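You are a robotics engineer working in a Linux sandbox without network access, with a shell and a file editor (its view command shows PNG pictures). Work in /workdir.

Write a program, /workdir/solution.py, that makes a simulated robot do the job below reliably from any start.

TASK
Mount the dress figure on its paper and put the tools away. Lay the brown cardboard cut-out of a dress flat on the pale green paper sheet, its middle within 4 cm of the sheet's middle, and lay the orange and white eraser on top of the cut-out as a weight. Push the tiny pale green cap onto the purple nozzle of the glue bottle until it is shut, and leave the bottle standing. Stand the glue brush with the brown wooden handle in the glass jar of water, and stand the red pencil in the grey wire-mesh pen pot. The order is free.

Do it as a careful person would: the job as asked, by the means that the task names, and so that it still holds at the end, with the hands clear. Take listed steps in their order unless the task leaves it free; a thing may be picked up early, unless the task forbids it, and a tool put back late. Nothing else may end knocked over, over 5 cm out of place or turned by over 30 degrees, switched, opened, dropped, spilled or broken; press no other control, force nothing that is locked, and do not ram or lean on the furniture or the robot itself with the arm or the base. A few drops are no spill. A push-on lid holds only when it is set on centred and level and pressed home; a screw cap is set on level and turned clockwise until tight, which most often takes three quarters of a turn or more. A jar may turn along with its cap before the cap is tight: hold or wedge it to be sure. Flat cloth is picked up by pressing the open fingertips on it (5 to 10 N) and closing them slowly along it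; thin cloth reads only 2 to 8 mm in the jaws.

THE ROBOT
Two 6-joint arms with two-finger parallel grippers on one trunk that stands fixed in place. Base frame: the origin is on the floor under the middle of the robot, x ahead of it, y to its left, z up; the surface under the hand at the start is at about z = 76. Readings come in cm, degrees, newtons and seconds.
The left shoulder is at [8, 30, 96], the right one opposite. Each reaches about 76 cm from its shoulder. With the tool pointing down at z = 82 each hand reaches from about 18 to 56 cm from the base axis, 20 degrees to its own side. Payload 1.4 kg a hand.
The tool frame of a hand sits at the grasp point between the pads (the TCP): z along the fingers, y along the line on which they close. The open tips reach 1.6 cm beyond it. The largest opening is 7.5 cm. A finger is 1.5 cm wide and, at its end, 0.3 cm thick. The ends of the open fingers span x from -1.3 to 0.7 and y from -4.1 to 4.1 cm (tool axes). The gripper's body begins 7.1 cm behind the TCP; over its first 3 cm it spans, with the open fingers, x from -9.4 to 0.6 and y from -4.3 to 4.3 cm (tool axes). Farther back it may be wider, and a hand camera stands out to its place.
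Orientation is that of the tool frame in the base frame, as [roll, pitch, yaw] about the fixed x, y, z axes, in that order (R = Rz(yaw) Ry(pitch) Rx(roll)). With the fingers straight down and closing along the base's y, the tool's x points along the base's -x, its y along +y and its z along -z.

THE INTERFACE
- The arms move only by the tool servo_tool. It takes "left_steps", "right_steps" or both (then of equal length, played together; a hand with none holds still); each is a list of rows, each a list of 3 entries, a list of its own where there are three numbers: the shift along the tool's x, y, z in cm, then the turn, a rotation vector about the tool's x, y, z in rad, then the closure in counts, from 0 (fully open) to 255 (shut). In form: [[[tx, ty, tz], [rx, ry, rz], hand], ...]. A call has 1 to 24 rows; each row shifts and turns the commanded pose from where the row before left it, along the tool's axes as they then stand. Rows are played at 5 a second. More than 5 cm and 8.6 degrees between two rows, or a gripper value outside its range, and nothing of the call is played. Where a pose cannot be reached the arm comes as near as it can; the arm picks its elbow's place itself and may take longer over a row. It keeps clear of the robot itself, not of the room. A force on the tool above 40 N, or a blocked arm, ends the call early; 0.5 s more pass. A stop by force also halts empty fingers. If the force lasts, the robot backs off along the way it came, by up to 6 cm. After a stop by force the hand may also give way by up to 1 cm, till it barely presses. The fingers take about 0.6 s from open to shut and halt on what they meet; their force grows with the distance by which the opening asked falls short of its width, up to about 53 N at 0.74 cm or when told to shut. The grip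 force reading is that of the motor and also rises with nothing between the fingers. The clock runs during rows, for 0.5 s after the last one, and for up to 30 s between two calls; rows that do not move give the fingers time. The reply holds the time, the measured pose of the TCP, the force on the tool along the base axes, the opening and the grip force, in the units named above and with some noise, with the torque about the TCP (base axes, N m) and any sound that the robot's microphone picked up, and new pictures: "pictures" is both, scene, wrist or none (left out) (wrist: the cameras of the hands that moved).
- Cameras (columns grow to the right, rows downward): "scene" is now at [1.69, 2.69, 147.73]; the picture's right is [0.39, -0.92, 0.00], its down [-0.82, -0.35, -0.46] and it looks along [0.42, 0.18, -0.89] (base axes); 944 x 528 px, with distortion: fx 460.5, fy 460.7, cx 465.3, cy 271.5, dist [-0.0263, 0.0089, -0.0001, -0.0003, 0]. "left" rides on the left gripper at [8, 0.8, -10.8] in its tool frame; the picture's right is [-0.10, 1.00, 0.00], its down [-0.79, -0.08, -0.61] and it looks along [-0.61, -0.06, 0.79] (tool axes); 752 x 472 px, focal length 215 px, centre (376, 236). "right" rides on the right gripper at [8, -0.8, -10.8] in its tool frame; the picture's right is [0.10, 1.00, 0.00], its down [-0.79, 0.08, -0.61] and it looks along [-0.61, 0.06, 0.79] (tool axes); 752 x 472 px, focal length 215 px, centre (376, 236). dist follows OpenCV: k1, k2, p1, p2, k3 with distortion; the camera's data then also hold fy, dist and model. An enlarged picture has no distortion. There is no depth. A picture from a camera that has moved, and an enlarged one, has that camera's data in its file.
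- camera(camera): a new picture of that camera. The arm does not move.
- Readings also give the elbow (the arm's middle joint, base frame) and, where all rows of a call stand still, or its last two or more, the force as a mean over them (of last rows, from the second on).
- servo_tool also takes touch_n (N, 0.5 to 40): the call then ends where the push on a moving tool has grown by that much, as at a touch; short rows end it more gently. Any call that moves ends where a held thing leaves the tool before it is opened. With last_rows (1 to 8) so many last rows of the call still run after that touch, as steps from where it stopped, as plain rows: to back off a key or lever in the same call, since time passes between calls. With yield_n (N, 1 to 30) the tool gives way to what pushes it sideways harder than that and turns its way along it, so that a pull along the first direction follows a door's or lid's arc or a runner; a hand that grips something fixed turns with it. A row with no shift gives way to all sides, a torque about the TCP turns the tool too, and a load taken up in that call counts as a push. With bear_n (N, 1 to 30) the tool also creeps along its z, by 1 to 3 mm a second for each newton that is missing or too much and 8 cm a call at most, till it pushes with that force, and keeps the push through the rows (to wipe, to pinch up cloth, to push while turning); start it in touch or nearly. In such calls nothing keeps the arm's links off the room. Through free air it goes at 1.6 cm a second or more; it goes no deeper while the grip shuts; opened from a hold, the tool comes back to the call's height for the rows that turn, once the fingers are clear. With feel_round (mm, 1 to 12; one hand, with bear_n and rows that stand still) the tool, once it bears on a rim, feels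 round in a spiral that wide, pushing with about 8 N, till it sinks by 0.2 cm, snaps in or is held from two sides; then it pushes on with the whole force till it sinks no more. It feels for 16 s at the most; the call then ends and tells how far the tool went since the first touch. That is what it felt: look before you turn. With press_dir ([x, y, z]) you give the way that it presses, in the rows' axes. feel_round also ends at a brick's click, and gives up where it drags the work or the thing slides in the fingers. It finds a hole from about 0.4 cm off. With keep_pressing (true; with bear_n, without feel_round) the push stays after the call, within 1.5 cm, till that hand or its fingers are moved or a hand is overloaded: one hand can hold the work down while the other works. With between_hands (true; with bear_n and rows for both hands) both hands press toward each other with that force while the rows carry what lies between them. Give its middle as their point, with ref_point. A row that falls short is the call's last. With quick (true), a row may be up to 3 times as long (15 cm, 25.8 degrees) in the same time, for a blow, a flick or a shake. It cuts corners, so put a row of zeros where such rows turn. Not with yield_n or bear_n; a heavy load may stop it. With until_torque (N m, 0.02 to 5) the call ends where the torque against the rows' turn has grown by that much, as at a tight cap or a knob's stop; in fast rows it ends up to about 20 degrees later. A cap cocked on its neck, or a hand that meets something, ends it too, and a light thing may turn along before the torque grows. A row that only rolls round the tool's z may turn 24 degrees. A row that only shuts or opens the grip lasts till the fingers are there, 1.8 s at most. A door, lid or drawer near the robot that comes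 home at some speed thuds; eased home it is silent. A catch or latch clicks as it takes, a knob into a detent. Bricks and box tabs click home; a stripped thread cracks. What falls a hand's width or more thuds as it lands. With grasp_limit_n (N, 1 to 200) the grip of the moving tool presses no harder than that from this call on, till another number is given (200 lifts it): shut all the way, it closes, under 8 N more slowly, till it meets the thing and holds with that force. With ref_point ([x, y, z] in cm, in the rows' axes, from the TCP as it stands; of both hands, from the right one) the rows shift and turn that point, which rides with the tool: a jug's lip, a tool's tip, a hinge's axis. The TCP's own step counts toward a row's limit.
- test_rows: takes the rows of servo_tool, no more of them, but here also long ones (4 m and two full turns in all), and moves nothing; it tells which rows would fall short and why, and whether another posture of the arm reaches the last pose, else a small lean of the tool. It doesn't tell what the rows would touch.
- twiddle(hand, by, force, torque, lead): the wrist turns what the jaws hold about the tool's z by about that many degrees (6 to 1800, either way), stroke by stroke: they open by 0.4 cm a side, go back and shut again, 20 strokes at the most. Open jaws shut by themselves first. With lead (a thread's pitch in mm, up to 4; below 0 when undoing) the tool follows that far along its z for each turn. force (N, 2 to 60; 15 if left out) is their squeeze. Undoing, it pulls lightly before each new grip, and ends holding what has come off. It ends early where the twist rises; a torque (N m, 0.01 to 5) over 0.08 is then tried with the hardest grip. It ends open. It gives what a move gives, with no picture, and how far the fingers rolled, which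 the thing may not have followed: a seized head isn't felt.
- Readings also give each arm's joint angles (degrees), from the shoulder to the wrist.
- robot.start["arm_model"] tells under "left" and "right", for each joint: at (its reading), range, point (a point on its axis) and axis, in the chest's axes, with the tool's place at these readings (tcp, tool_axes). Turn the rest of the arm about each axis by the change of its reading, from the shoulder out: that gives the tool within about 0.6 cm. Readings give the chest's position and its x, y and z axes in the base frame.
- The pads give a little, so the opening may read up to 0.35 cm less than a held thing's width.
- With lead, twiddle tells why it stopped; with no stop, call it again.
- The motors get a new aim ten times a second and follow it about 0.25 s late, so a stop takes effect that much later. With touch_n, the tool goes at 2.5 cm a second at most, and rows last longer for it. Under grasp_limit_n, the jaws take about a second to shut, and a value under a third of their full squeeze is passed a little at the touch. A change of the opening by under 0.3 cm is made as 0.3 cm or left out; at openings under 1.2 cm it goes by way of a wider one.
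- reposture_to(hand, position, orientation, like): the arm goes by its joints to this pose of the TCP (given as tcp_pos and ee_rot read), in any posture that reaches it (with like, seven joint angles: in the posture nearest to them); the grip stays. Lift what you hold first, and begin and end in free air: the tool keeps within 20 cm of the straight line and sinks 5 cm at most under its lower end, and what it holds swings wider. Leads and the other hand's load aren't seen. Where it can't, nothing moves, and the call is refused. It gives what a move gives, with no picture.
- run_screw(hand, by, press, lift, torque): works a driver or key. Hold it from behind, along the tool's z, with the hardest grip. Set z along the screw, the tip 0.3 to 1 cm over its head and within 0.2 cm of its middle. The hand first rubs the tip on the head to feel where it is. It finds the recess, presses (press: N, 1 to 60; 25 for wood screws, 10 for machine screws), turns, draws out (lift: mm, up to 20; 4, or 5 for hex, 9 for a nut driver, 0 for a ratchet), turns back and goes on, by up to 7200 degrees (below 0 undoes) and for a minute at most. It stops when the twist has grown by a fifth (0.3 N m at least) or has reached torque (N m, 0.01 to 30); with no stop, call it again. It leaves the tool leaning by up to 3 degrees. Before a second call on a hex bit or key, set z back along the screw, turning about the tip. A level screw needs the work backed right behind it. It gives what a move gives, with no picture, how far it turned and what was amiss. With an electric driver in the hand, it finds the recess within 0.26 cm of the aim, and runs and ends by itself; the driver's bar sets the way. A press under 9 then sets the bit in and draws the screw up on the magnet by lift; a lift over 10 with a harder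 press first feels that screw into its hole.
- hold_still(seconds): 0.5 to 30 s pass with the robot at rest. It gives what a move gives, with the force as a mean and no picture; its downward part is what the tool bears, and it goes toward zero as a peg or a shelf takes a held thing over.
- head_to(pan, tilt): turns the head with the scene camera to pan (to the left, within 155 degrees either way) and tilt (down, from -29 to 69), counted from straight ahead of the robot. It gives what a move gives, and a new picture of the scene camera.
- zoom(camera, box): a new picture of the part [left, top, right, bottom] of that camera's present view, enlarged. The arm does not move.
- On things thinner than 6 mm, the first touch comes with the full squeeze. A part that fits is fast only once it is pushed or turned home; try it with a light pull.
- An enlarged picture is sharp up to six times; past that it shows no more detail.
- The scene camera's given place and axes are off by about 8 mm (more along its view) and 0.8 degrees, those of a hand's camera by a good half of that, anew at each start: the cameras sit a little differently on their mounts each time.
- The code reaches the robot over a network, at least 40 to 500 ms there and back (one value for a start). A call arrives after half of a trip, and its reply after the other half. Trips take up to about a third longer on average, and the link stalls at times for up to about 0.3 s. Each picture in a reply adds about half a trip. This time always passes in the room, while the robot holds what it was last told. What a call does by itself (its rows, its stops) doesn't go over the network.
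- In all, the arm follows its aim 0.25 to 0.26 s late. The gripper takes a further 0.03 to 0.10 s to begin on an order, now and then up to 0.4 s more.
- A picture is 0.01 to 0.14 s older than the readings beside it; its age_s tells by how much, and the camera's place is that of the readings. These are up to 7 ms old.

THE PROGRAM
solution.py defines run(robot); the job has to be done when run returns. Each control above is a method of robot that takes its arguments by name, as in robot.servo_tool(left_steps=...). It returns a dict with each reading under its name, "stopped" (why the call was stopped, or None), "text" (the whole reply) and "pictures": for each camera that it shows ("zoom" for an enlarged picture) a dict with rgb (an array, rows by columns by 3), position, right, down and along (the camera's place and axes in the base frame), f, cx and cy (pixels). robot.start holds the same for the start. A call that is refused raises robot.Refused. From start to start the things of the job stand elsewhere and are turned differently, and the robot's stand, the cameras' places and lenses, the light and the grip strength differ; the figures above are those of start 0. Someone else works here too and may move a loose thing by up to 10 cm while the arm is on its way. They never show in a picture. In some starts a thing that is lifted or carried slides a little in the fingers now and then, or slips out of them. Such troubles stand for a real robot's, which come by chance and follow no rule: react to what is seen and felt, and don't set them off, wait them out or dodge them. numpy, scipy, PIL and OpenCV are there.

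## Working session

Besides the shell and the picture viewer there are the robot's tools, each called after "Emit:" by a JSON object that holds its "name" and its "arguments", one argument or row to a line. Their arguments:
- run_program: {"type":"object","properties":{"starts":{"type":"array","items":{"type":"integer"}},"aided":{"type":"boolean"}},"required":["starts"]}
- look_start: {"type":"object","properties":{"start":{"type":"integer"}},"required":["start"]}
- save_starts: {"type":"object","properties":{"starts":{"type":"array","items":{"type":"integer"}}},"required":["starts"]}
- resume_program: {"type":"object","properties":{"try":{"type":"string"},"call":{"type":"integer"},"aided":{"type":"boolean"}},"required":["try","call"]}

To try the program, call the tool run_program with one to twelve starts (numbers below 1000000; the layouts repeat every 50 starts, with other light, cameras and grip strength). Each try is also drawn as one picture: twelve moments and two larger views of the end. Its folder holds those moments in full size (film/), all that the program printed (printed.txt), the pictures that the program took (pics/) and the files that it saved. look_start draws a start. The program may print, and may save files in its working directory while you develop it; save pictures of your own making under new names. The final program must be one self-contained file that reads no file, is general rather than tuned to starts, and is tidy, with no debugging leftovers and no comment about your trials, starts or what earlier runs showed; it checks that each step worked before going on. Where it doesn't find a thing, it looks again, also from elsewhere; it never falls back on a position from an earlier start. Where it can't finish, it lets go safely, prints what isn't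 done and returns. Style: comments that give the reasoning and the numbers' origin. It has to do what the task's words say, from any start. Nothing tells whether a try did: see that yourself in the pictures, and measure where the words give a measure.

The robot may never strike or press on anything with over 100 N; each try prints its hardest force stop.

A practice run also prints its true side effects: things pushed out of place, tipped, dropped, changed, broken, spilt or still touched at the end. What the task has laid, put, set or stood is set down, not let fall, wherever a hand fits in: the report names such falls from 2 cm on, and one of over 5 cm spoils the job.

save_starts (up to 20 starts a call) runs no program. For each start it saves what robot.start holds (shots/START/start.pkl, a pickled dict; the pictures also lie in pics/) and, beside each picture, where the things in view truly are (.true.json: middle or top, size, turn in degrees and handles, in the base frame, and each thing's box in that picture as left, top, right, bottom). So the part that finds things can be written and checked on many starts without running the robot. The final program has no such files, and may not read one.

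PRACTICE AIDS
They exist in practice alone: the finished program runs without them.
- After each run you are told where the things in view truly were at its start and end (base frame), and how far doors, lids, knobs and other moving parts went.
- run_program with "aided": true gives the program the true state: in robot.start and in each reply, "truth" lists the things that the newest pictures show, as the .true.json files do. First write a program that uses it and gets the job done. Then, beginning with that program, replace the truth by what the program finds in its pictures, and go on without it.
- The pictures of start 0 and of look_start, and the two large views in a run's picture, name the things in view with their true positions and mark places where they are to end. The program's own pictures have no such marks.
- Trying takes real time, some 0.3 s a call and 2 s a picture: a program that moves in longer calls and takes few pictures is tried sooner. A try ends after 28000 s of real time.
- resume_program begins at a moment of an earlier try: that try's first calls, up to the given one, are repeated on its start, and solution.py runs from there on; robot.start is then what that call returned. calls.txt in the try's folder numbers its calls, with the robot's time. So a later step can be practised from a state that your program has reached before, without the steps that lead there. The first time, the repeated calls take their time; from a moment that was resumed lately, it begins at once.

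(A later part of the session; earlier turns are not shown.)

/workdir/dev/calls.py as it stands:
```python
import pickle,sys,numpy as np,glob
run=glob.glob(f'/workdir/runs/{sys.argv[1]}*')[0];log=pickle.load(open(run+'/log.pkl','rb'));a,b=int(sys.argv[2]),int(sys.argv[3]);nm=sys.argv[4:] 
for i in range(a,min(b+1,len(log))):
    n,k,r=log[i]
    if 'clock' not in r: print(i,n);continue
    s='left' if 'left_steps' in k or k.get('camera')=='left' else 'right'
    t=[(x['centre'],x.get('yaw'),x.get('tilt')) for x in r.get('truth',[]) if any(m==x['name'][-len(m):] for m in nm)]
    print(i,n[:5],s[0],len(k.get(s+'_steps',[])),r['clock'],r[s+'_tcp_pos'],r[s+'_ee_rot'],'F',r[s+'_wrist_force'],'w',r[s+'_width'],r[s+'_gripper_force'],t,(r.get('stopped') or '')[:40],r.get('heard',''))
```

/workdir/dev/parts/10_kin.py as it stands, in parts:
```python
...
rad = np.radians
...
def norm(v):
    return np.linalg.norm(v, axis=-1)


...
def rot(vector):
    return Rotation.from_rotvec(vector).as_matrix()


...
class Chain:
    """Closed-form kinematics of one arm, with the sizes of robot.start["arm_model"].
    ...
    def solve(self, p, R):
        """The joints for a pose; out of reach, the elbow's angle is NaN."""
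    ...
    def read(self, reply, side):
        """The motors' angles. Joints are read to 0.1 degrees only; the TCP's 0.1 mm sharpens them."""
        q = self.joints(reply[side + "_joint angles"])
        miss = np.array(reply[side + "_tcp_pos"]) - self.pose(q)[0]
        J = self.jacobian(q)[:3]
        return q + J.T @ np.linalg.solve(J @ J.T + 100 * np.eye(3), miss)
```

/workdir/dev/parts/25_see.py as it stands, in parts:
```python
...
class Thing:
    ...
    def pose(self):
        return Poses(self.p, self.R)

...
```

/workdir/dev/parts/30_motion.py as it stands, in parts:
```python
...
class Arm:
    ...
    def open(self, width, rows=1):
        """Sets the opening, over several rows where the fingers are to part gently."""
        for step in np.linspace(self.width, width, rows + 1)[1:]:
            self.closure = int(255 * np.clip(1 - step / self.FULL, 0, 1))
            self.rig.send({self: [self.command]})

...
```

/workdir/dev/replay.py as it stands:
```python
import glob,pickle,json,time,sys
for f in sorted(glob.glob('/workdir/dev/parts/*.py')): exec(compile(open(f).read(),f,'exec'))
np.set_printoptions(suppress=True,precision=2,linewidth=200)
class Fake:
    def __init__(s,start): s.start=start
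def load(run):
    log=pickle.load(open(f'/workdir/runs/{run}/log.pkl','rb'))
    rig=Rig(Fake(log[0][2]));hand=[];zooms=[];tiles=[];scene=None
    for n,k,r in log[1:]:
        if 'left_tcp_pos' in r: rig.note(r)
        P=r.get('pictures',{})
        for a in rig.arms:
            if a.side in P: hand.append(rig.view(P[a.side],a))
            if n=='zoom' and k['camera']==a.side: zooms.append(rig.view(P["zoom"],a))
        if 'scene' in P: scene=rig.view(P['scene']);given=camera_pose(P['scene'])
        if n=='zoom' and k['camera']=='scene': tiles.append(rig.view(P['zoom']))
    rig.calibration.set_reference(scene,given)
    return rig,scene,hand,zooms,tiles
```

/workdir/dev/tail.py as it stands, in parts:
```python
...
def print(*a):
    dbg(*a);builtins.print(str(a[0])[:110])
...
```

Emit:
{"name": "run_program", "arguments": {
  "starts": [150,153,169,180],
  "aided": true
}}

```text
start 150: the program ran to its end; ended at 718 s after 404 calls; force stops 0; side effects: glue bottle/cap tipped; cardboard dress cut-out was let fall 3 cm into its place; picture: runs/016_start150/film.png
truly, at the start (base frame, cm): cardboard dress cut-out middle [57.0, -18.0, 76.2], turned -42.0 degrees; green paper sheet middle [34.0, -7.0, 76.2], its own corners [[23.1, 7.6, 76.1], [23.9, -22.0, 77.0], [44.9, -21.3, 77.4], [44.1, 8.1, 76.1]], 100% lying open; eraser middle [65.8, 2.2, 76.6], turned 81.0 degrees; glue bottle middle [48.0, 12.3, 82.4], turned 113.0 degrees; glue brush middle [31.8, 39.0, 76.6], turned -95.0 degrees; brush water jar middle [58.0, -1.2, 80.4], turned -158.0 degrees; pencil middle [46.6, 33.0, 76.4], turned 107.0 degrees; pen pot middle [68.1, 15.4, 80.9], turned 11.0 degrees; glue bottle cap middle [38.0, 15.0, 77.1], turned -90.0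 degrees; rolled paper rose middle [57.0, -48.5, 76.6], turned -90.0 degrees; masking tape roll middle [65.0, 40.0, 76.9], turned -90.0 degrees; rolled paper rose middle [61.5, -52.5, 76.6], turned -90.0 degrees; cardboard base middle [34.9, 64.8, 76.5], turned 0.0 degrees; wooden star middle [71.0, -47.2, 76.2], turned -80.0 degrees; photo frame middle [77.6, 31.6, 76.5], turned -90.0 degrees; lake photo middle [56.5, 66.5, 76.1], its own corners [[51.3, 69.1, 76.0], [52.1, 62.7, 76.0], [61.7, 63.9, 76.0], [60.9, 70.3, 76.0]], 100% lying open
truly, at the end (base frame, cm): cardboard dress cut-out middle [63.7, -18.5, 76.2], turned -39.0 degrees; green paper sheet middle [34.4, -6.7, 76.2], its own corners [[23.2, 7.7, 76.1], [24.6, -21.9, 77.0], [45.5, -20.8, 77.4], [44.2, 8.6, 76.1]], 100% lying open; eraser middle [65.8, 2.2, 76.6], turned 81.0 degrees; glue bottle middle [48.0, 12.4, 82.4], turned 110.0 degrees; glue brush middle [59.8, -2.2, 84.3], turned 150.0 degrees; brush water jar middle [58.0, -1.2, 80.4], turned -158.0 degrees; pencil middle [69.6, 15.0, 83.4], turned 161.0 degrees; pen pot middle [68.1, 15.4, 80.9], turned 11.0 degrees; cardboard base middle [34.9, 64.8, 76.5], turned 0.0 degrees
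truly, parts that move: glue gun stand turns from 0 (shut) to 95 (open) degrees: 0.2 at the start, 0.2 to 0.2 on the way, 0.2 at the end; glue gun trigger slides from 0 (shut) to 11 (open) mm: -0 at the start, -0 to -0 on the way, -0 at the end; glue stick in the gun slides from 0 (shut) to 52 (open) mm: 0 at the start, 0 to 0 on the way, 0 at the end; printer print key slides from 0 (shut) to 2 (open) mm: -0 at the start, -0 to -0 on the way, -0 at the end; printer power key slides from 0 (shut) to 2 (open) mm: -0 at the start, -0 to -0 on the way, -0 at the end; printer lid turns from 0 (shut) to 105 (open) degrees: -0 at the start, -0 to -0 on the way, -0 at the end
Looking again: stopped in row 5 (right hand): the held thing left the tool; the commanded pose is now the meas
Looking again: stopped in row 4 (right hand): the held thing left the tool; the commanded pose is now the meas
Looking again: the jaws did not close on the cut-out
Looking again: stopped in row 4 (right hand): the held thing left the tool; the commanded pose is now the meas
Looking again: the jaws did not close on the cut-out
Looking again: the jaws did not close on the cut-out
Looking again: the jaws did not close on the cut-out
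Looking again: the cap did not snap shut
Looking again: the cap has been moved
Looking again: the cap has been moved
Looking again: the cap has been moved
Looking again: the cap has been moved
Looking again: stopped in row 2 (left hand): the held thing left the tool; the commanded pose is now the measu
Looking again: the jaws did not close on the cap
Looking again: no arm can take the pencil to its place
Looking again: no arm can take the pencil to its place
Looking again: no arm can take the pencil to its place
Looking again: no arm can take the pencil to its place
Looking again: no arm can take the pencil to its place
Looking again: no arm can take the pencil to its place
Not done: lay the cut-out on the sheet; lay the eraser on the cut-out; push the cap onto the bottle; stand the

start 153: the program ran to its end; ended at 839 s after 463 calls; force stops 0; side effects: none; picture: runs/016_start153/film.png
truly, at the start (base frame, cm): cardboard dress cut-out middle [48.1, -21.2, 76.2], turned 75.0 degrees; green paper sheet middle [24.0, -17.0, 76.2], its own corners [[13.1, -2.4, 76.1], [13.9, -32.0, 77.0], [34.9, -31.3, 77.4], [34.1, -1.9, 76.1]], 100% lying open; eraser middle [53.4, -13.1, 76.6], turned -179.0 degrees; glue bottle middle [25.7, 10.7, 82.4], turned -63.0 degrees; glue brush middle [22.4, 19.8, 76.6], turned 12.0 degrees; brush water jar middle [58.6, -0.2, 80.4], turned -27.0 degrees; pencil middle [46.5, 18.0, 76.4], turned -90.0 degrees; pen pot middle [48.1, -1.4, 80.9], turned 6.0 degrees; masking tape roll middle [55.0, 30.0, 76.9], turned -90.0 degrees; glue bottle cap middle [28.0, 5.0, 77.1], turned -90.0 degrees; lake photo middle [46.5, 56.5, 76.1], its own corners [[41.3, 59.1, 76.0], [42.1, 52.7, 76.0], [51.7, 53.9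, 76.0], [50.9, 60.3, 76.0]], 100% lying open; cardboard strut middle [60.0, 51.0, 76.2], turned -102.0 degrees; photo frame middle [67.6, 21.6, 76.5], turned -90.0 degrees; cardboard base middle [24.9, 54.8, 76.5], turned 0.0 degrees; rolled paper rose middle [47.0, -58.5, 76.6], turned -90.0 degrees; rolled paper rose middle [53.5, -57.5, 76.6], turned -90.0 degrees
truly, at the end (base frame, cm): cardboard dress cut-out middle [23.7, -17.2, 76.2], turned 141.0 degrees; green paper sheet middle [24.3, -17.2, 76.1], its own corners [[13.4, -2.6, 76.1], [14.2, -32.2, 77.0], [35.2, -31.5, 77.4], [34.4, -2.1, 76.2]], 100% lying open; eraser middle [24.1, -18.1, 76.9], turned -95.0 degrees; glue bottle middle [25.7, 10.6, 82.4], turned -63.0 degrees; glue brush middle [59.6, -2.0, 84.3], turned 124.0 degrees; brush water jar middle [58.6, -0.2, 80.4], turned -27.0 degrees; pencil middle [48.1, -2.9, 83.5], turned 81.0 degrees; pen pot middle [48.1, -1.4, 80.9], turned 6.0 degrees; cardboard base middle [24.9, 54.8, 76.5], turned 0.0 degrees; lake photo middle [46.5, 56.5, 76.1], its own corners [[41.3, 59.1, 76.0], [42.1, 52.7, 76.0], [51.7, 53.9, 76.0], [50.9, 60.3, 76.0]], 100% lying open; rolled paper rose middle [47.0, -58.5, 76.6], turned -90.0 degrees; poppies photo middle [47.5, 66.0, 76.2], its own corners [[43.2, 69.9, 76.0], [42.2, 63.6, 76.0], [51.8, 62.1, 76.0], [52.8, 68.4, 76.0]], 100% lying open; rolled paper rose middle [51.5, -62.5, 76.6], turned -90.0 degrees
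truly, parts that move: printer power key slides from 0 (shut) to 2 (open) mm: -0 at the start, -0 to -0 on the way, -0 at the end; printer print key slides from 0 (shut) to 2 (open) mm: -0 at the start, -0 to -0 on the way, -0 at the end; glue gun switch slides from 0 (shut) to 7 (open) mm: 0 at the start, 0 to 0 on the way, 0 at the end; glue gun stand turns from 0 (shut) to 95 (open) degrees: 0.2 at the start, 0.2 to 0.2 on the way, 0.2 at the end; glue stick in the gun slides from 0 (shut) to 52 (open) mm: 0 at the start, 0 to 0 on the way, 0 at the end
Looking again: the brush has been moved
Not done: push the cap onto the bottle

start 169: the program ran to its end; ended at 423 s after 239 calls; force stops 0; side effects: none; picture: runs/016_start169/film.png
truly, at the start (base frame, cm): cardboard dress cut-out middle [55.7, -18.2, 76.2], turned 175.0 degrees; green paper sheet middle [39.0, -12.0, 76.2], its own corners [[28.1, 2.6, 76.1], [28.9, -27.0, 77.0], [49.9, -26.3, 77.4], [49.1, 3.1, 76.1]], 100% lying open; eraser middle [75.9, -17.8, 76.6], turned 111.0 degrees; glue bottle middle [36.1, 9.0, 82.4], turned -140.0 degrees; glue brush middle [41.8, 36.4, 76.6], turned 117.0 degrees; brush water jar middle [59.7, 3.2, 80.4], turned -74.0 degrees; pencil middle [45.2, 19.5, 76.4], turned -179.0 degrees; pen pot middle [70.9, 10.5, 80.9], turned -146.0 degrees; glue bottle cap middle [43.0, 10.0, 77.1], turned -90.0 degrees; cardboard base middle [39.9, 59.8, 76.5], turned 0.0 degrees; masking tape roll middle [70.0, 35.0, 76.9], turned -90.0 degrees; rolled paper rose middle [62.0, -53.5, 76.6], turned -90.0 degrees; rolled paper rose middle [66.5, -57.5, 76.6], turned -90.0 degrees; lake photo middle [61.5, 61.5, 76.1], its own corners [[56.3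, 64.1, 76.0], [57.1, 57.7, 76.0], [66.7, 58.9, 76.0], [65.9, 65.3, 76.0]], 100% lying open; wooden star middle [76.0, -52.2, 76.2], turned -80.0 degrees; photo frame middle [82.6, 26.6, 76.5], turned -90.0 degrees
truly, at the end (base frame, cm): cardboard dress cut-out middle [38.9, -12.3, 76.2], turned -90.0 degrees; green paper sheet middle [38.8, -12.1, 76.1], its own corners [[28.0, 2.5, 76.1], [28.7, -27.1, 77.0], [49.7, -26.5, 77.4], [49.0, 2.9, 76.1]], 100% lying open; eraser middle [36.6, -12.2, 77.0], turned 180.0 degrees; glue bottle middle [36.1, 9.1, 82.4], turned -141.0 degrees; glue brush middle [61.2, 0.8, 85.6], turned -53.0 degrees; brush water jar middle [59.9, 2.7, 80.4], turned -72.0 degrees; pencil middle [72.2, 9.7, 83.5], turned 156.0 degrees; pen pot middle [70.9, 10.5, 80.9], turned -146.0 degrees; cardboard base middle [39.9, 59.8, 76.5], turned 0.0 degrees
truly, parts that move: glue gun stand turns from 0 (shut) to 95 (open) degrees: 0.2 at the start, 0.2 to 0.2 on the way, 0.2 at the end; glue gun trigger slides from 0 (shut) to 11 (open) mm: -0 at the start, -0 to -0 on the way, -0 at the end; printer print key slides from 0 (shut) to 2 (open) mm: -0 at the start, -0 to -0 on the way, -0 at the end; printer power key slides from 0 (shut) to 2 (open) mm: -0 at the start, -0 to -0 on the way, -0 at the end; printer lid turns from 0 (shut) to 105 (open) degrees: -0 at the start, -0 to -0 on the way, -0 at the end
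Looking again: no arm can take the pencil to its place
Looking again: no arm can take the pencil to its place
Looking again: no arm can take the pencil to its place
Looking again: no arm can take the pencil to its place
Looking again: no arm can take the pencil to its place
Looking again: no arm can take the pencil to its place
Not done: stand the pencil in the pot; stand the brush in the jar

start 180: the program ran to its end; ended at 917 s after 467 calls; force stops 0; side effects: glue bottle/cap tipped; cutout was dropped, not set down; cardboard dress cut-out was let fall 11 cm into its place; picture: runs/016_start180/film.png
truly, at the start (base frame, cm): cardboard dress cut-out middle [54.9, -23.8, 76.2], turned -118.0 degrees; green paper sheet middle [34.0, -12.0, 76.2], its own corners [[23.1, 2.6, 76.1], [23.9, -27.0, 77.0], [44.9, -26.3, 77.4], [44.1, 3.1, 76.1]], 100% lying open; eraser middle [63.4, -14.5, 76.6], turned 12.0 degrees; glue bottle middle [55.9, 8.7, 82.4], turned 103.0 degrees; glue brush middle [30.7, 28.3, 76.6], turned -28.0 degrees; brush water jar middle [53.4, -0.8, 80.4], turned 144.0 degrees; pencil middle [45.7, 25.4, 76.4], turned -104.0 degrees; pen pot middle [68.4, 5.9, 80.9], turned -110.0 degrees; glue bottle cap middle [38.0, 10.0, 77.1], turned -90.0 degrees; masking tape roll middle [65.0, 35.0, 76.9], turned -90.0 degrees; rolled paper rose middle [57.0, -53.5, 76.6], turned -90.0 degrees; cardboard base middle [34.9, 59.8, 76.5], turned 0.0 degrees; rolled paper rose middle [63.5, -52.5, 76.6], turned -90.0 degrees; rolled paper rose middle [61.5, -57.5, 76.6], turned -90.0 degrees; lake photo middle [56.5, 61.5, 76.1], its own corners [[51.3, 64.1, 76.0], [52.1, 57.7, 76.0], [61.7, 58.9, 76.0], [60.9, 65.3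, 76.0]], 100% lying open; photo frame middle [77.6, 26.6, 76.5], turned -90.0 degrees
truly, at the end (base frame, cm): cardboard dress cut-out middle [32.4, -12.2, 76.2], turned -88.0 degrees; green paper sheet middle [34.0, -12.0, 76.2], its own corners [[23.1, 2.6, 76.1], [23.9, -27.0, 77.0], [44.9, -26.3, 77.4], [44.1, 3.1, 76.1]], 100% lying open; eraser middle [32.0, -13.3, 76.9], turned -50.0 degrees; glue bottle middle [55.9, 8.6, 82.4], turned 105.0 degrees; glue brush middle [54.3, -2.7, 84.3], turned 107.0 degrees; brush water jar middle [53.4, -0.8, 80.4], turned 144.0 degrees; pencil middle [67.9, 4.4, 83.5], turned 63.0 degrees; pen pot middle [68.4, 5.9, 80.9], turned -110.0 degrees; cardboard base middle [34.9, 59.8, 76.5], turned 0.0 degrees
truly, parts that move: glue gun stand turns from 0 (shut) to 95 (open) degrees: 0.2 at the start, 0.2 to 0.2 on the way, 0.2 at the end; printer print key slides from 0 (shut) to 2 (open) mm: -0 at the start, -0 to -0 on the way, -0 at the end; printer power key slides from 0 (shut) to 2 (open) mm: -0 at the start, -0 to -0 on the way, -0 at the end
Looking again: stopped in row 20 (right hand): the held thing left the tool; the commanded pose is now the mea
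Looking again: stopped in row 10 (left hand): the held thing left the tool; the commanded pose is now the meas
Looking again: a pose was out of reach
Looking again: stopped in row 2 (left hand): the held thing left the tool; the commanded pose is now the measu
Looking again: stopped in row 1 (left hand): the held thing left the tool; the commanded pose is now the measu
Not done: push the cap onto the bottle
```

```bash
cd /workdir; cut -c1-210 runs/016_start150/debug.txt | head -42; python3 dev/calls.py 016_start150 19 34 cut-out | cut -c1-220
```

```text
19    spot sheet 11 3 0.99 True [33.5  -7.53 76.  ] ([34.0, -7.0, 76.2], None, None)
19    spot cut-out 11 3 0.92 True [ 56.75 -18.5   76.  ] ([57.0, -18.0, 76.2], -42.0, 0)
19    spot eraser 11 3 0.9 True [65.55  0.57 76.6 ] ([65.8, 2.2, 76.6], 81.0, 0)
19    spot pencil 11 3 0.98 True [46.41 33.5  76.4 ] ([46.6, 33.0, 76.4], 107.0, 0)
19    spot brush 11 3 0.9 True [31.75 39.06 76.6 ] ([31.8, 39.0, 76.6], -95.0, 1)
19    spot cap 11 3 0.88 True [37.74 14.89 76.  ] ([38.0, 15.0, 77.1], -90.0, 0)
19    spot bottle 11 3 0.65 True [47.87 11.6  76.  ] ([48.0, 12.3, 82.4], 113.0, 0)
19    spot jar 11 3 0.63 True [57.8  -1.73 76.  ] ([58.0, -1.2, 80.4], -158.0, 0)
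19    spot pot 11 3 0.82 True [68.2  14.95 76.  ] ([68.1, 15.4, 80.9], 11.0, 0)
19  plan MountFigure cut-out 1.0 right
22    spot cut-out hand 4 0.73 True [ 56.54 -18.64  76.  ] ([57.0, -18.0, 76.2], -42.0, 0)
22   measure cut-out True
32 Looking again: stopped in row 5 (right hand): the held thing left the tool; the commanded pose is now the measured one
55    spot cut-out 11 3 0.9 True [ 55.29 -18.61  76.  ] ([55.9, -18.0, 76.2], -46.0, 0)
55  plan MountFigure cut-out 1.0 right
58    spot cut-out hand 4 0.73 True [ 55.34 -18.67  76.  ] ([55.9, -18.0, 76.2], -46.0, 0)
58   measure cut-out True
68 Looking again: stopped in row 4 (right hand): the held thing left the tool; the commanded pose is now the measured one
90    spot cut-out 11 3 0.89 True [ 54.54 -18.99  76.  ] ([55.2, -18.3, 76.2], -50.0, 0)
90  plan MountFigure cut-out 1.0 right
93    spot cut-out hand 4 0.75 True [ 54.65 -18.8   76.  ] ([55.2, -18.3, 76.2], -50.0, 0)
93   measure cut-out True
98 Looking again: the jaws did not close on the cut-out
103    spot cut-out 1 4 0.85 True [ 62.24 -16.99  76.  ] ([62.4, -16.5, 76.2], -52.0, 0)
103  plan MountFigure cut-out 2.4 right
106    spot cut-out hand 4 0.72 True [ 62.14 -17.16  76.  ] ([62.4, -16.5, 76.2], -52.0, 0)
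106   measure cut-out True
116 lifted cut-out r tilt30 w2.69 bel [ 62.21 -17.18  80.28] true ([62.1, -16.9, 80.3], -52.0, 0) tgt (array([33.5 , -7.53, 76.  ]), ([34.0, -7.0, 76.2], None, None))
117 Looking again: stopped in row 4 (right hand): the held thing left the tool; the commanded pose is now the measured one
139    spot cut-out 11 3 0.86 True [ 61.7  -17.26  76.  ] ([61.9, -16.7, 76.2], -52.0, 0)
139  plan MountFigure cut-out 2.3 right
142    spot cut-out hand 4 0.72 True [ 61.6  -17.36  76.  ] ([61.9, -16.7, 76.2], -52.0, 0)
142   measure cut-out True
149 Looking again: the jaws did not close on the cut-out
155    spot cut-out 1 4 0.84 True [ 63.49 -18.66  76.  ] ([63.7, -18.1, 76.2], -38.0, 0)
155  plan MountFigure cut-out 4.5 right
159    spot cut-out hand 4 0.7 True [ 63.2  -18.65  76.  ] ([63.7, -18.1, 76.2], -38.0, 0)
159   measure cut-out True
164 Looking again: the jaws did not close on the cut-out
170    spot cut-out 1 4 0.84 True [ 63.5  -18.87  76.  ] ([63.7, -18.3, 76.2], -38.0, 0)
170  plan MountFigure cut-out 4.5 right
174    spot cut-out hand 4 0.71 True [ 63.2  -18.87  76.  ] ([63.7, -18.3, 76.2], -38.0, 0)
19 head_ r 0 30.5 [14.1, -59.67, 99.17] [179.8, -0.5, 105.1] F [1.3, -3.3, 0.9] w 7.49 0.1 [([57.0, -18.0, 76.2], -42.0, 0)]  
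20 servo r 1 38.2 [14.09, -59.63, 99.16] [179.7, -0.5, 105.0] F [1.7, -3.7, 1.6] w 5.59 0.0 [([57.0, -18.0, 76.2], -42.0, 0)]  
21 servo r 24 43.8 [59.12, -15.46, 82.96] [179.6, 24.5, -133.8] F [-8.1, -2.8, -0.5] w 5.59 0.1 [([57.0, -18.0, 76.2], -42.0, 0)]  
22 camera
23 servo r 4 45.5 [58.47, -15.93, 79.23] [179.2, 23.4, -133.7] F [2.1, -0.4, -0.5] w 5.59 0.1 [([57.0, -18.0, 76.2], -42.0, 0)]  
24 servo r 1 46.3 [58.91, -16.06, 80.2] [-180.0, 23.7, -133.5] F [5.0, 0.8, -0.4] w 5.59 0.1 [([57.0, -18.0, 76.2], -42.0, 0)]  
25 servo r 1 47.2 [58.61, -16.07, 79.38] [179.2, 23.6, -133.7] F [-1.6, 0.8, 0.3] w 5.59 0.1 [([57.0, -18.0, 76.2], -42.0, 0)]  
26 servo r 1 48.0 [58.56, -15.96, 79.7] [178.9, 23.7, -133.7] F [5.4, 1.5, -0.8] w 5.59 0.0 [([57.0, -18.0, 76.2], -42.0, 0)]  
27 servo r 1 48.8 [58.83, -16.04, 79.77] [179.3, 24.0, -133.6] F [-8.8, -1.2, -1.0] w 5.59 0.0 [([57.0, -18.0, 76.2], -42.0, 0)]  
28 servo r 6 50.6 [58.78, -15.78, 78.33] [179.7, 24.3, -133.6] F [-2.1, -0.3, 2.6] w 5.59 0.1 [([57.0, -18.0, 76.2], -42.0, 0)]  
29 servo r 4 52.0 [58.84, -15.94, 78.33] [179.6, 24.3, -133.5] F [-8.3, -1.6, 3.1] w 5.62 0.5 [([57.0, -18.0, 76.2], -42.0, 0)]  
30 servo r 3 53.3 [58.92, -15.84, 78.53] [179.7, 24.5, -133.4] F [-2.5, -1.9, -0.5] w 5.59 0.1 [([57.0, -18.0, 76.2], -42.0, 0)]  
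31 servo r 4 56.7 [58.96, -15.84, 78.55] [179.7, 24.6, -133.5] F [2.1, 0.5, 0.8] w 2.71 8.5 [([56.9, -18.3, 76.2], -41.0, 0)]  
32 servo r 5 58.8 [58.85, -15.88, 82.52] [179.4, 24.0, -133.9] F [-8.0, -2.0, -1.4] w 0.0 0.1 [([55.9, -18.0, 76.2], -46.0, 0)] stopped in row 5 (right hand): the held  
33 servo r 1 59.8 [58.84, -15.84, 82.56] [179.4, 24.0, -133.8] F [-3.2, -0.6, -0.2] w 1.3 0.0 [([55.9, -18.0, 76.2], -46.0, 0)]  
34 servo r 1 60.8 [58.85, -15.87, 82.56] [179.4, 24.1, -133.9] F [-0.4, 0.2, 0.3] w 2.5 0.1 [([55.9, -18.0, 76.2], -46.0, 0)]  
```

```bash
cd /workdir; cat > dev/lag.py <<'E'
exec(open('/workdir/dev/replay.py').read())
def track(run):
    """per servo call and arm: (index, side, command path, motors before, motors after, reply)"""
    log=pickle.load(open(run+'/log.pkl','rb'));st=log[0][2];out=[]
    for side in('left','right'):
        ch=Chain(st,side);m=c=ch.read(st,side)
        for i,(n,k,r) in enumerate(log):
            if side+'_tcp_pos' not in r: continue
            m2=ch.read(r,side)
            if n=='servo_tool' and side+'_steps' in k:
                p,R=ch.pose(c);path=[c]
                for t,w,h in k[side+'_steps']: p=p+R@t;R=R@rot(w);path.append(ch.solve(p,R))
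                c=path[-1]
                if r['stopped'] or 'out of reach' in r['text']: c=m2
                else: out.append((i,side,np.array(path),m,m2,r,ch))
            m=m2
    return out
if __name__=='__main__':
  for run in sorted(sum([glob.glob(f'/workdir/runs/{a}*') for a in sys.argv[1:]],[])):
    T=track(run)
    for side in('left','right'):
        L=[[] for _ in range(6)]
        for i,s,path,m,m2,r,ch in T:
            if s!=side or len(path)<5 or r[side+'_tcp_pos'][2]<81 or np.abs(path[-1]-path[-2]).max()>1e-6: continue
            d=path[-1]-path[-4]
            for j in range(6):
                if abs(d[j])>rad(.5): L[j].append(np.degrees(path[-1,j]-m2[j])*np.sign(d[j]))
        print(run[-12:],side[0],np.array([np.median(l) for l in L]),np.array([np.std(l) for l in L]))
E
python3 dev/lag.py 014 016
```

```text
014_start101 l [0.21 0.53 0.38 0.41 0.55 0.3 ] [0.12 1.15 0.39 0.54 2.6  0.3 ]
014_start101 r [0.2  0.44 0.12 0.27 0.35 0.2 ] [0.12 0.34 0.41 0.3  0.24 0.07]
014_start105 l [0.27 0.58 0.21 0.23 0.46 0.3 ] [0.07 1.43 0.21 0.24 1.53 0.12]
014_start105 r [0.26 0.64 0.48 0.34 0.38 0.2 ] [0.07 0.22 0.25 0.28 0.24 0.2 ]
014_start106 l [0.24 0.67 0.48 0.24 0.56 0.25] [0.07 1.11 0.29 0.1  1.4  0.1 ]
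014_start106 r [0.17 0.56 0.51 0.31 0.45 0.41] [0.09 0.31 0.34 0.29 0.11 0.14]
014_start107 l [0.14 0.87 0.32 0.19 0.34 0.36] [0.11 1.19 0.72 0.59 1.63 0.17]
014_start107 r [0.09 0.64 0.14 0.23 0.35 0.3 ] [0.11 0.25 0.46 0.31 0.07 0.07]
014_start108 l [0.14 0.63 0.23 0.38 0.46 0.21] [0.11 1.7  0.71 0.5  2.48 0.13]
014_start108 r [0.27 0.7  0.27 0.27 0.35 0.31] [0.11 0.43 0.78 0.36 0.17 0.14]
014_start109 l [0.22 0.69 0.38 0.2  0.35 0.31] [0.05 1.31 0.68 0.37 0.12 0.2 ]
014_start109 r [0.29 0.71 0.28 0.02 0.54 0.2 ] [0.14 0.86 1.66 0.81 0.19 0.25]
014_start110 l [0.13 0.49 0.27 0.25 0.4  0.3 ] [0.15 0.36 0.37 0.41 0.16 0.17]
014_start110 r [0.08 0.58 0.38 0.2  0.35 0.3 ] [0.15 1.21 0.97 0.49 1.7  0.22]
014_start111 l [0.26 0.45 0.51 0.4  0.58 0.3 ] [0.17 0.36 0.82 0.66 0.12 0.27]
014_start111 r [ 0.27  0.81 -0.01  0.1   0.57  0.5 ] [0.13 1.49 0.42 0.35 2.34 0.24]
016_start150 l [0.37 0.91 0.65 0.11 0.51 0.39] [0.46 1.68 1.74 0.98 0.87 0.61]
016_start150 r [0.21 0.6  0.35 0.37 0.35 0.3 ] [0.16 0.36 0.69 0.39 0.23 0.2 ]
016_start153 l [0.14 0.69 0.18 0.39 0.44 0.31] [0.26 0.79 1.6  0.84 0.16 0.45]
016_start153 r [0.22 0.54 0.39 0.16 0.45 0.2 ] [0.22 0.52 1.   0.56 0.25 0.29]
016_start169 l [0.12 0.73 0.47 0.03 0.55 0.5 ] [0.25 0.8  0.78 0.56 0.88 0.33]
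016_start169 r [0.27 0.66 0.51 0.21 0.36 0.3 ] [0.26 0.35 0.57 0.34 0.15 0.23]
016_start180 l [0.21 0.65 0.34 0.3  0.37 0.31] [0.24 0.63 1.53 1.2  0.58 0.42]
016_start180 r [0.1  0.85 0.28 0.21 0.37 0.4 ] [0.53 1.27 2.08 1.05 0.35 0.51]
```

```bash
cd /workdir; cat > dev/lagc.py <<'E'
exec(open('/workdir/dev/lag.py').read().split("if __name__")[0])
D=np.degrees
for i,s,path,m,m2,r,ch in sorted(track(glob.glob(f'/workdir/runs/{sys.argv[1]}*')[0]),key=lambda t:t[0]):
    if int(sys.argv[2])<=i<=int(sys.argv[3]): print(i,s[0],len(path)-1,'q',D(m2).round(1),'dcmd',D(path[-1]-path[0]),'dmot',D(m2-m),'lag',D(path[-1]-m2),'cmd-tcp',ch.pose(path[-1])[0]-ch.pose(m2)[0])
E
python3 dev/lagc.py 016_start150 21 32
```

```text
21 r 24 q [ 13.6  60.2  48.8  50.1 -13.3 -30.3] dcmd [ 88.71  43.56 -33.09 -31.07 -13.   -30.63] dmot [ 88.49  42.14 -32.24 -31.21 -13.   -30.41] lag [-0.07  0.75 -0.53  0.08 -0.05 -0.02] cmd-tcp [ 0.05 -0.05 -0.42]
23 r 4 q [ 13.3  61.4  54.8  44.3 -13.2 -30.8] dcmd [-0.49  0.67  6.38 -6.19 -0.25 -0.82] dmot [-0.26  1.23  5.96 -5.85  0.09 -0.49] lag [-0.3   0.19 -0.1  -0.26 -0.39 -0.34] cmd-tcp [ 0.17 -0.16 -0.09]
24 r 1 q [ 13.2  61.2  53.   45.6 -12.7 -31. ] dcmd [ 0.    0.   -1.71  1.37  0.95  0.  ] dmot [-0.08 -0.2  -1.76  1.34  0.49 -0.19] lag [-0.23  0.4  -0.05 -0.23  0.07 -0.15] cmd-tcp [ 0.08 -0.23 -0.32]
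25 r 1 q [ 13.1  61.4  54.5  44.5 -13.4 -31. ] dcmd [ 0.    0.    1.16 -0.85 -0.96  0.  ] dmot [-0.15  0.21  1.44 -1.17 -0.68 -0.01] lag [-0.08  0.19 -0.34  0.09 -0.2  -0.14] cmd-tcp [ 0.09 -0.01 -0.  ]
26 r 1 q [ 13.2  61.2  54.   45.2 -13.6 -31. ] dcmd [ 0.    0.   -1.15  0.85 -0.48  0.  ] dmot [ 0.07 -0.15 -0.46  0.71 -0.19 -0.  ] lag [-0.15  0.34 -1.02  0.23 -0.49 -0.14] cmd-tcp [0.32 0.07 0.21]
27 r 1 q [ 13.   61.3  53.9  44.8 -13.5 -31.1] dcmd [ 0.   -0.    0.27 -0.81  0.91  0.  ] dmot [-0.12  0.04 -0.14 -0.42  0.07 -0.1 ] lag [-0.03  0.3  -0.61 -0.16  0.34 -0.04] cmd-tcp [ 0.32 -0.06  0.05]
28 r 6 q [ 13.4  61.8  56.4  41.3 -13.2 -30.7] dcmd [ 0.4   1.4   3.13 -3.66  0.2   0.6 ] dmot [ 0.35  0.49  2.49 -3.5   0.32  0.4 ] lag [ 0.02  1.21  0.02 -0.31  0.23  0.16] cmd-tcp [-0.25 -0.1  -1.1 ]
29 r 4 q [ 13.2  62.   56.   41.6 -13.4 -30.9] dcmd [-0.4   0.33 -0.49 -0.62 -0.7  -0.6 ] dmot [-0.22  0.19 -0.39  0.32 -0.19 -0.2 ] lag [-0.15  1.35 -0.08 -1.25 -0.27 -0.24] cmd-tcp [ 0.16 -0.05 -1.09]
30 r 3 q [ 13.3  61.9  55.8  41.7 -13.4 -30.9] dcmd [ 0.15 -1.35  0.08  1.25  0.27  0.24] dmot [ 0.08 -0.11 -0.21  0.1   0.   -0.  ] lag [-0.08  0.11  0.21 -0.1  -0.    0.  ] cmd-tcp [-0.08 -0.1  -0.2 ]
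31 r 4 q [ 13.2  61.9  55.7  41.7 -13.5 -30.9] dcmd [ 0. -0.  0. -0.  0.  0.] dmot [-0.05  0.03 -0.09 -0.   -0.12  0.  ] lag [-0.04  0.08  0.3  -0.09  0.11 -0.  ] cmd-tcp [-0.12 -0.1  -0.22]
```

```bash
cd /workdir; cat > dev/grasps.py <<'E'
exec(open('/workdir/dev/replay.py').read())
N={'cardboard dress cut-out':'cut','eraser':'eraser','pencil':'pencil','glue brush':'brush','glue bottle cap':'cap'}
for run in sorted(sum([glob.glob(f'/workdir/runs/{a}*') for a in sys.argv[2:]],[])):
    log=pickle.load(open(run+'/log.pkl','rb'))
    for i,(n,k,r) in enumerate(log):
        if 'grasp_limit_n' not in k: continue
        s='left' if 'left_steps' in k else 'right';p=np.array(r[s+'_tcp_pos']);pre=log[i-1][2]
        T={N[t['name']]:t for t in pre.get('truth',[]) if t['name'] in N}
        if not T: continue
        nm=min(T,key=lambda a:norm(np.array(T[a]['centre'])-p))
        if sys.argv[1] not in(nm,'all'): continue
        R=Rotation.from_euler('xyz',r[s+'_ee_rot'],degrees=True).as_matrix();T2={N.get(t['name']):t for t in r['truth']}
        out='?'
        for j in range(i+1,len(log)):
            k2,r2=log[j][1:]
            if 'left the tool' in (r2.get('stopped') or ''): out=f"LEFT +{j-i} z{r2[s+'_tcp_pos'][2]} dt{r2['clock']-r['clock']:.0f}";break
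            if s+'_steps' in k2 and k2[s+'_steps'][0][2]<255: out=f'opened +{j-i}';break
        print(run[-12:],i,nm,s[0],f"tilt{np.degrees(np.arcsin(-R[2,0])):.0f} z{pre.get(s+'_tcp_pos',[0]*3)[2]}>{p[2]} Fz{pre.get(s+'_wrist_force',[0]*3)[2]} w{r[s+'_width']} g{r[s+'_gripper_force']}",'moved',(np.array(T2[nm]['centre'])-T[nm]['centre']) if nm in T2 else None,out)
E
python3 dev/grasps.py cut 013 014 016
```

```text
s/013_start2 16 cut r tilt-1 z77.71>77.69 Fz3.9 w3.09 g11.2 moved [-0.3 -0.2  0. ] opened +10
014_start101 19 cut r tilt6 z77.69>77.7 Fz4.3 w3.02 g14.6 moved [-0.1 -0.1  0. ] opened +9
014_start105 20 cut r tilt-10 z77.55>77.59 Fz2.5 w3.04 g15.0 moved [ 0.4 -0.2  0. ] opened +9
014_start106 16 cut r tilt3 z77.55>77.53 Fz3.4 w3.04 g7.7 moved [0.  0.1 0. ] opened +9
014_start107 17 cut r tilt2 z77.41>77.4 Fz4.4 w3.06 g7.7 moved [-0.1  0.1  0. ] opened +9
014_start108 20 cut r tilt39 z77.17>77.2 Fz4.0 w2.7 g13.4 moved [0. 0. 0.] opened +10
014_start109 20 cut r tilt1 z77.34>77.34 Fz3.9 w3.02 g16.2 moved [-0.1  0.   0. ] opened +8
014_start110 20 cut r tilt19 z77.5>77.53 Fz5.8 w2.86 g8.1 moved [-0.1 -0.1  0. ] LEFT +1 z79.9 dt2
014_start111 18 cut r tilt-2 z77.56>77.54 Fz6.1 w3.04 g13.9 moved [-0.1 -0.1  0. ] opened +10
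016_start150 31 cut r tilt25 z78.53>78.55 Fz-0.5 w2.71 g8.5 moved [-0.1 -0.3  0. ] LEFT +1 z82.52 dt2
016_start150 67 cut r tilt25 z78.45>78.52 Fz-0.7 w2.74 g12.4 moved [-0.3 -0.3  0. ] LEFT +1 z82.37 dt2
016_start150 98 cut r tilt24 z78.76>78.74 Fz-0.5 w0.0 g10.1 moved [-0.1  0.1  0. ] opened +1
016_start150 115 cut r tilt34 z78.85>78.8 Fz0.5 w2.69 g14.0 moved [-0.3 -0.2  0. ] LEFT +2 z90.14 dt5
016_start150 149 cut r tilt35 z79.39>79.19 Fz0.9 w0.0 g10.8 moved [ 1.8 -1.4  0. ] opened +1
016_start150 164 cut r tilt45 z79.0>79.19 Fz0.8 w0.0 g41.0 moved [ 0.1 -0.3  0. ] opened +1
016_start150 181 cut r tilt45 z79.08>79.26 Fz0.5 w0.0 g4.8 moved [ 0.  -0.3  0. ] opened +1
016_start153 47 cut r tilt-11 z77.76>77.77 Fz-1.1 w3.07 g8.4 moved [0. 0. 0.] opened +9
016_start169 30 cut r tilt-3 z77.92>77.96 Fz1.2 w3.04 g8.3 moved [-0.1  0.1  0. ] opened +9
016_start180 30 cut r tilt12 z77.97>77.95 Fz0.1 w3.05 g8.6 moved [0. 0. 0.] LEFT +2 z85.54 dt8
```

```bash
cd /workdir; python3 dev/calls.py 016_start150 93 103 cut-out | cut -c1-200; python3 dev/calls.py 016_start150 142 155 cut-out | cut -c1-200;python3 dev/calls.py 016_start180 28 34 cut-out | cut -c1-200
```

```text
93 camera
94 servo r 4 167.2 [56.89, -16.37, 79.7] [178.5, 23.7, -142.5] F [-7.7, -1.6, 1.9] w 5.59 0.1 [([62.5, -16.6, 76.2], -52.0, 0)]  
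95 servo r 1 168.0 [57.21, -16.3, 79.96] [178.7, 24.2, -142.4] F [-7.7, -1.2, 0.1] w 5.59 0.1 [([62.5, -16.6, 76.2], -52.0, 0)]  
96 servo r 6 169.8 [57.15, -16.33, 78.59] [179.0, 23.9, -142.1] F [-8.3, -2.2, 2.9] w 5.59 0.1 [([62.5, -16.6, 76.2], -52.0, 0)]  
97 servo r 3 171.1 [57.2, -16.37, 78.76] [179.1, 24.1, -142.1] F [5.4, 0.8, -0.5] w 5.59 0.0 [([62.5, -16.6, 76.2], -52.0, 0)]  
98 servo r 4 175.7 [57.22, -16.42, 78.74] [179.1, 24.0, -142.2] F [0.1, 0.1, 0.8] w 0.0 10.1 [([62.4, -16.5, 76.2], -52.0, 0)]  
99 servo r 1 176.7 [57.21, -16.39, 78.74] [179.1, 24.0, -142.2] F [3.5, 0.9, 0.9] w 1.3 0.2 [([62.4, -16.5, 76.2], -52.0, 0)]  
100 servo r 1 177.7 [57.2, -16.39, 78.73] [179.1, 24.0, -142.2] F [-1.2, -0.2, -0.1] w 2.5 0.0 [([62.4, -16.5, 76.2], -52.0, 0)]  
101 servo r 4 179.1 [57.11, -16.43, 81.58] [178.9, 23.9, -142.3] F [6.5, 1.9, -2.5] w 2.5 0.0 [([62.4, -16.5, 76.2], -52.0, 0)]  
102 servo r 24 184.7 [13.85, -59.59, 99.24] [-179.9, -0.2, 104.7] F [1.2, -4.0, 0.5] w 2.5 0.0 [([62.4, -16.5, 76.2], -52.0, 0)]  
103 camera
142 camera
143 servo r 5 257.1 [63.87, -15.13, 79.68] [178.6, 33.9, -143.7] F [2.5, 0.8, 0.2] w 5.59 0.1 [([61.9, -16.7, 76.2], -52.0, 0)]  
144 servo r 1 257.9 [64.34, -15.07, 81.2] [179.0, 34.6, -143.5] F [-9.9, -2.7, 0.9] w 5.59 0.0 [([61.9, -16.7, 76.2], -52.0, 0)]  
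145 servo r 1 258.7 [63.93, -15.17, 80.11] [178.6, 33.8, -143.8] F [-3.9, -1.1, 1.2] w 5.59 0.0 [([61.9, -16.7, 76.2], -52.0, 0)]  
146 servo r 7 260.7 [64.06, -15.19, 78.65] [178.6, 34.1, -143.5] F [0.5, 0.3, 2.8] w 5.59 0.1 [([61.9, -16.7, 76.2], -52.0, 0)]  
147 servo r 4 262.1 [64.08, -15.1, 78.69] [178.7, 34.3, -143.7] F [5.8, 0.6, 2.8] w 5.59 0.1 [([61.9, -16.7, 76.2], -52.0, 0)]  
148 servo r 3 263.3 [64.45, -15.04, 79.39] [179.1, 35.0, -143.5] F [-8.2, -1.6, 0.9] w 5.59 0.0 [([61.9, -16.7, 76.2], -52.0, 0)]  
149 servo r 4 267.9 [64.42, -15.15, 79.19] [179.1, 34.7, -143.8] F [-7.7, -1.1, 0.5] w 0.0 10.8 [([63.7, -18.1, 76.2], -38.0, 0)]  
150 servo r 1 269.1 [64.41, -15.12, 79.17] [179.1, 34.6, -143.8] F [-9.0, -2.7, 0.9] w 1.3 0.1 [([63.7, -18.1, 76.2], -38.0, 0)]  
151 servo r 1 270.3 [64.44, -15.15, 79.19] [179.1, 34.7, -143.8] F [0.1, -0.4, 0.7] w 2.5 0.0 [([63.7, -18.1, 76.2], -38.0, 0)]  
152 servo r 4 271.7 [64.45, -15.13, 81.61] [178.9, 34.5, -143.9] F [-8.7, -1.4, -1.9] w 2.5 0.1 [([63.7, -18.1, 76.2], -38.0, 0)]  
153 servo r 13 275.0 [50.92, -45.54, 97.16] [175.5, 20.6, 172.4] F [-1.7, -0.1, -0.4] w 2.5 0.1 [([63.7, -18.1, 76.2], -38.0, 0)]  
154 servo r 13 278.2 [13.86, -59.89, 98.94] [-179.9, -0.4, 104.8] F [0.6, -4.2, 0.9] w 2.5 0.0 [([63.7, -18.1, 76.2], -38.0, 0)]  
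155 camera
28 servo r 6 56.2 [57.6, -25.16, 77.9] [177.5, 11.8, 154.3] F [4.9, -0.2, 3.6] w 5.6 0.1 [([54.9, -23.8, 76.2], -118.0, 0)]  
29 servo r 3 57.6 [57.65, -25.17, 77.97] [177.4, 11.9, 154.2] F [-1.7, -0.8, 0.1] w 5.6 0.1 [([54.9, -23.8, 76.2], -118.0, 0)]  
30 servo r 4 60.8 [57.59, -25.24, 77.95] [177.6, 11.9, 154.3] F [-1.1, -0.3, -0.3] w 3.05 8.6 [([54.9, -23.8, 76.2], -118.0, 0)]  
31 servo r 5 62.6 [57.36, -25.29, 81.89] [177.7, 11.2, 154.2] F [0.3, -0.9, -2.3] w 3.05 8.3 [([54.6, -23.8, 80.1], -118.0, 1)]  
32 servo r 23 69.0 [36.55, -11.34, 85.54] [177.2, 11.6, -177.0] F [0.4, -0.5, -0.5] w 0.0 8.1 [([32.3, -12.1, 76.3], -89.0, 1)] stopped in row 20 (right hand): the held thud
33 servo r 1 70.1 [36.54, -11.33, 85.54] [177.2, 11.6, -177.0] F [0.8, 1.5, 0.4] w 1.29 0.1 [([32.3, -12.1, 76.3], -89.0, 1)]  
34 servo r 1 71.3 [36.54, -11.32, 85.54] [177.2, 11.6, -177.0] F [0.8, -0.5, 0.5] w 2.49 0.1 [([32.3, -12.1, 76.3], -89.0, 1)]  
```

```bash
cd /workdir; python3 dev/lagc.py 016_start150 142 149;  python3 dev/lagc.py 016_start150 159 164; python3 - <<'E'
import pickle
log=pickle.load(open('/workdir/runs/016_start150/log.pkl','rb'));print(log[148][2]['text'][:900]);print(log[32][2]['text'][:600])
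E
```

```text
143 r 5 q [ 11.8  66.   47.9  35.2 -14.6 -20.8] dcmd [-0.07  0.84  6.01 -6.1   0.24  0.19] dmot [ 0.26  1.45  6.29 -7.28  0.58  0.21] lag [ 0.1   0.05  0.47 -0.02  0.11  0.17] cmd-tcp [-0.25  0.03 -0.33]
144 r 1 q [ 11.8  65.8  45.2  37.3 -14.7 -20.8] dcmd [ 0.    0.   -2.07  1.63  0.38  0.  ] dmot [-0.06 -0.25 -2.7   2.12 -0.09 -0.  ] lag [ 0.15  0.3   1.1  -0.52  0.58  0.17] cmd-tcp [-0.37 -0.07 -0.9 ]
145 r 1 q [ 11.8  66.   46.9  36.2 -14.7 -20.8] dcmd [ 0.   -0.    1.21 -0.81 -0.18  0.  ] dmot [-0.01  0.24  1.73 -1.09  0.   -0.  ] lag [ 0.17  0.06  0.59 -0.24  0.4   0.17] cmd-tcp [-0.21  0.03 -0.39]
146 r 7 q [ 11.7  67.2  48.1  33.7 -14.9 -21.1] dcmd [-0.23  1.39  2.5  -3.85 -0.9  -0.57] dmot [-0.08  1.17  1.16 -2.53 -0.2  -0.3 ] lag [ 0.02  0.28  1.93 -1.56 -0.29 -0.1 ] cmd-tcp [-0.44  0.01 -1.16]
147 r 4 q [ 11.8  66.9  48.6  33.2 -14.7 -20.7] dcmd [ 0.17 -0.54  0.27 -0.6   0.51  0.58] dmot [ 0.11 -0.25  0.49 -0.53  0.2   0.4 ] lag [ 0.08 -0.    1.71 -1.63  0.02  0.09] cmd-tcp [-0.21  0.04 -0.75]
148 r 3 q [ 11.8  66.8  47.5  33.5 -14.7 -20.7] dcmd [-0.08  0.   -1.71  1.63 -0.02 -0.09] dmot [-0.02 -0.14 -1.04  0.39 -0.    0.01] lag [ 0.02  0.14  1.04 -0.39  0.   -0.01] cmd-tcp [-0.38 -0.06 -0.7 ]
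149 r 4 q [ 11.8  67.   47.4  33.7 -14.4 -20.6] dcmd [-0.  0.  0.  0.  0. -0.] dmot [-0.03  0.24 -0.13  0.14  0.29  0.1 ] lag [ 0.04 -0.09  1.17 -0.54 -0.28 -0.11] cmd-tcp [-0.34  0.05 -0.5 ]
160 r 4 q [  7.4  63.1  55.5  26.8 -28.8 -34.7] dcmd [ 0.04  1.28  4.45 -5.64 -0.46 -0.29] dmot [ 0.11  1.31  5.1  -6.1  -0.   -0.1 ] lag [ 0.18  0.32  1.11 -0.72 -0.13 -0.03] cmd-tcp [-0.42  0.17 -0.85]
161 r 6 q [  7.3  64.6  56.4  24.1 -28.9 -34.9] dcmd [-0.16  1.74  1.05 -2.78 -0.34 -0.5 ] dmot [-0.06  1.47  0.9  -2.69 -0.09 -0.2 ] lag [ 0.08  0.59  1.26 -0.81 -0.38 -0.33] cmd-tcp [-0.55  0.1  -1.16]
162 r 4 q [  7.2  64.5  56.9  23.5 -29.5 -35. ] dcmd [ 0.1   0.4   0.16 -0.56 -0.02 -0.02] dmot [-0.1  -0.08  0.47 -0.63 -0.59 -0.11] lag [ 0.29  1.06  0.94 -0.74  0.19 -0.25] cmd-tcp [-0.57  0.16 -1.52]
163 r 3 q [  7.1  64.4  56.5  23.8 -29.6 -34.9] dcmd [-0.29 -1.06 -0.94  0.74 -0.19  0.25] dmot [-0.11 -0.07 -0.37  0.32 -0.1   0.1 ] lag [ 0.11  0.07  0.37 -0.32  0.1  -0.1 ] cmd-tcp [-0.1   0.07 -0.25]
164 r 4 q [  7.1  64.4  56.3  23.8 -29.6 -35. ] dcmd [-0. -0.  0. -0.  0.  0.] dmot [ 0.06 -0.04 -0.24 -0.02 -0.02 -0.1 ] lag [ 0.05  0.11  0.61 -0.29  0.11 -0.  ] cmd-tcp [-0.23 -0.01 -0.44]
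clock: 263.3
left_tcp_pos: [14.34, 59.96, 98.54]
left_ee_rot: [179.5, -1.5, -106.3]
left_wrist_force: [1.8, 2.4, 0.1]
left_ft_torque: [0.03, 0.04, -0.02]
left_width: 7.49
left_gripper_force: 0.1
left_joint angles: [-74.1, 19.8, 0.0, 80.4, 81.4, 90.5, -0.4]
left_elbow: [9.0, 40.48, 120.81]
right_tcp_pos: [64.45, -15.04, 79.39]
right_ee_rot: [179.1, 35.0, -143.5]
right_wrist_force: [-8.2, -1.6, 0.9]
right_ft_torque: [0.04, -0.06, 0.04]
right_width: 5.59
right_gripper_force: 0.0
right_joint angles: [11.8, 66.8, 0.0, 47.5, 33.5, 75.3, -20.7]
right_elbow: [31.69, -24.59, 106.4]
right joints allow a turn about the tool's z of: [140.0, -100.0]
chest position: [0.0, 0.0, 96.0]
chest axes: [[1.0, 0.0, 0.0], [0.0, 1.0, 0.0], [0.0, 0.0, 1.0]]
head pan, tilt: [0.0, 58.0]
clock: 58.8
left_tcp_pos: [14.1, 59.53, 99.22]
left_ee_rot: [-179.9, -0.4, -105.1]
left_wrist_force: [-0.4, 0.3, 0.0]
left_ft_torque: [0.03, 0.02, -0.03]
left_width: 7.49
left_gripper_force: 0.0
left_joint angles: [-74.7, 17.7, 0.0, 81.3, 81.3, 89.9, 0.1]
left_elbow: [8.6, 39.72, 121.1]
right_tcp_pos: [58.85, -15.88, 82.52]
right_ee_rot: [179.4, 24.0, -133.9]
right_wrist_force: [-8.0, -2.0, -1.4]
right_ft_torque: [0.02, -0.09, 0.03]
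right_width: 0.0
right_gripper_force: 0.1
right_joint angles: [13.2, 59.9, 0.0, 50.3, 49.6, 76.7, -30.6]
right_elbow: [30.2, -24.31, 109.32]
right joints allow a t
```

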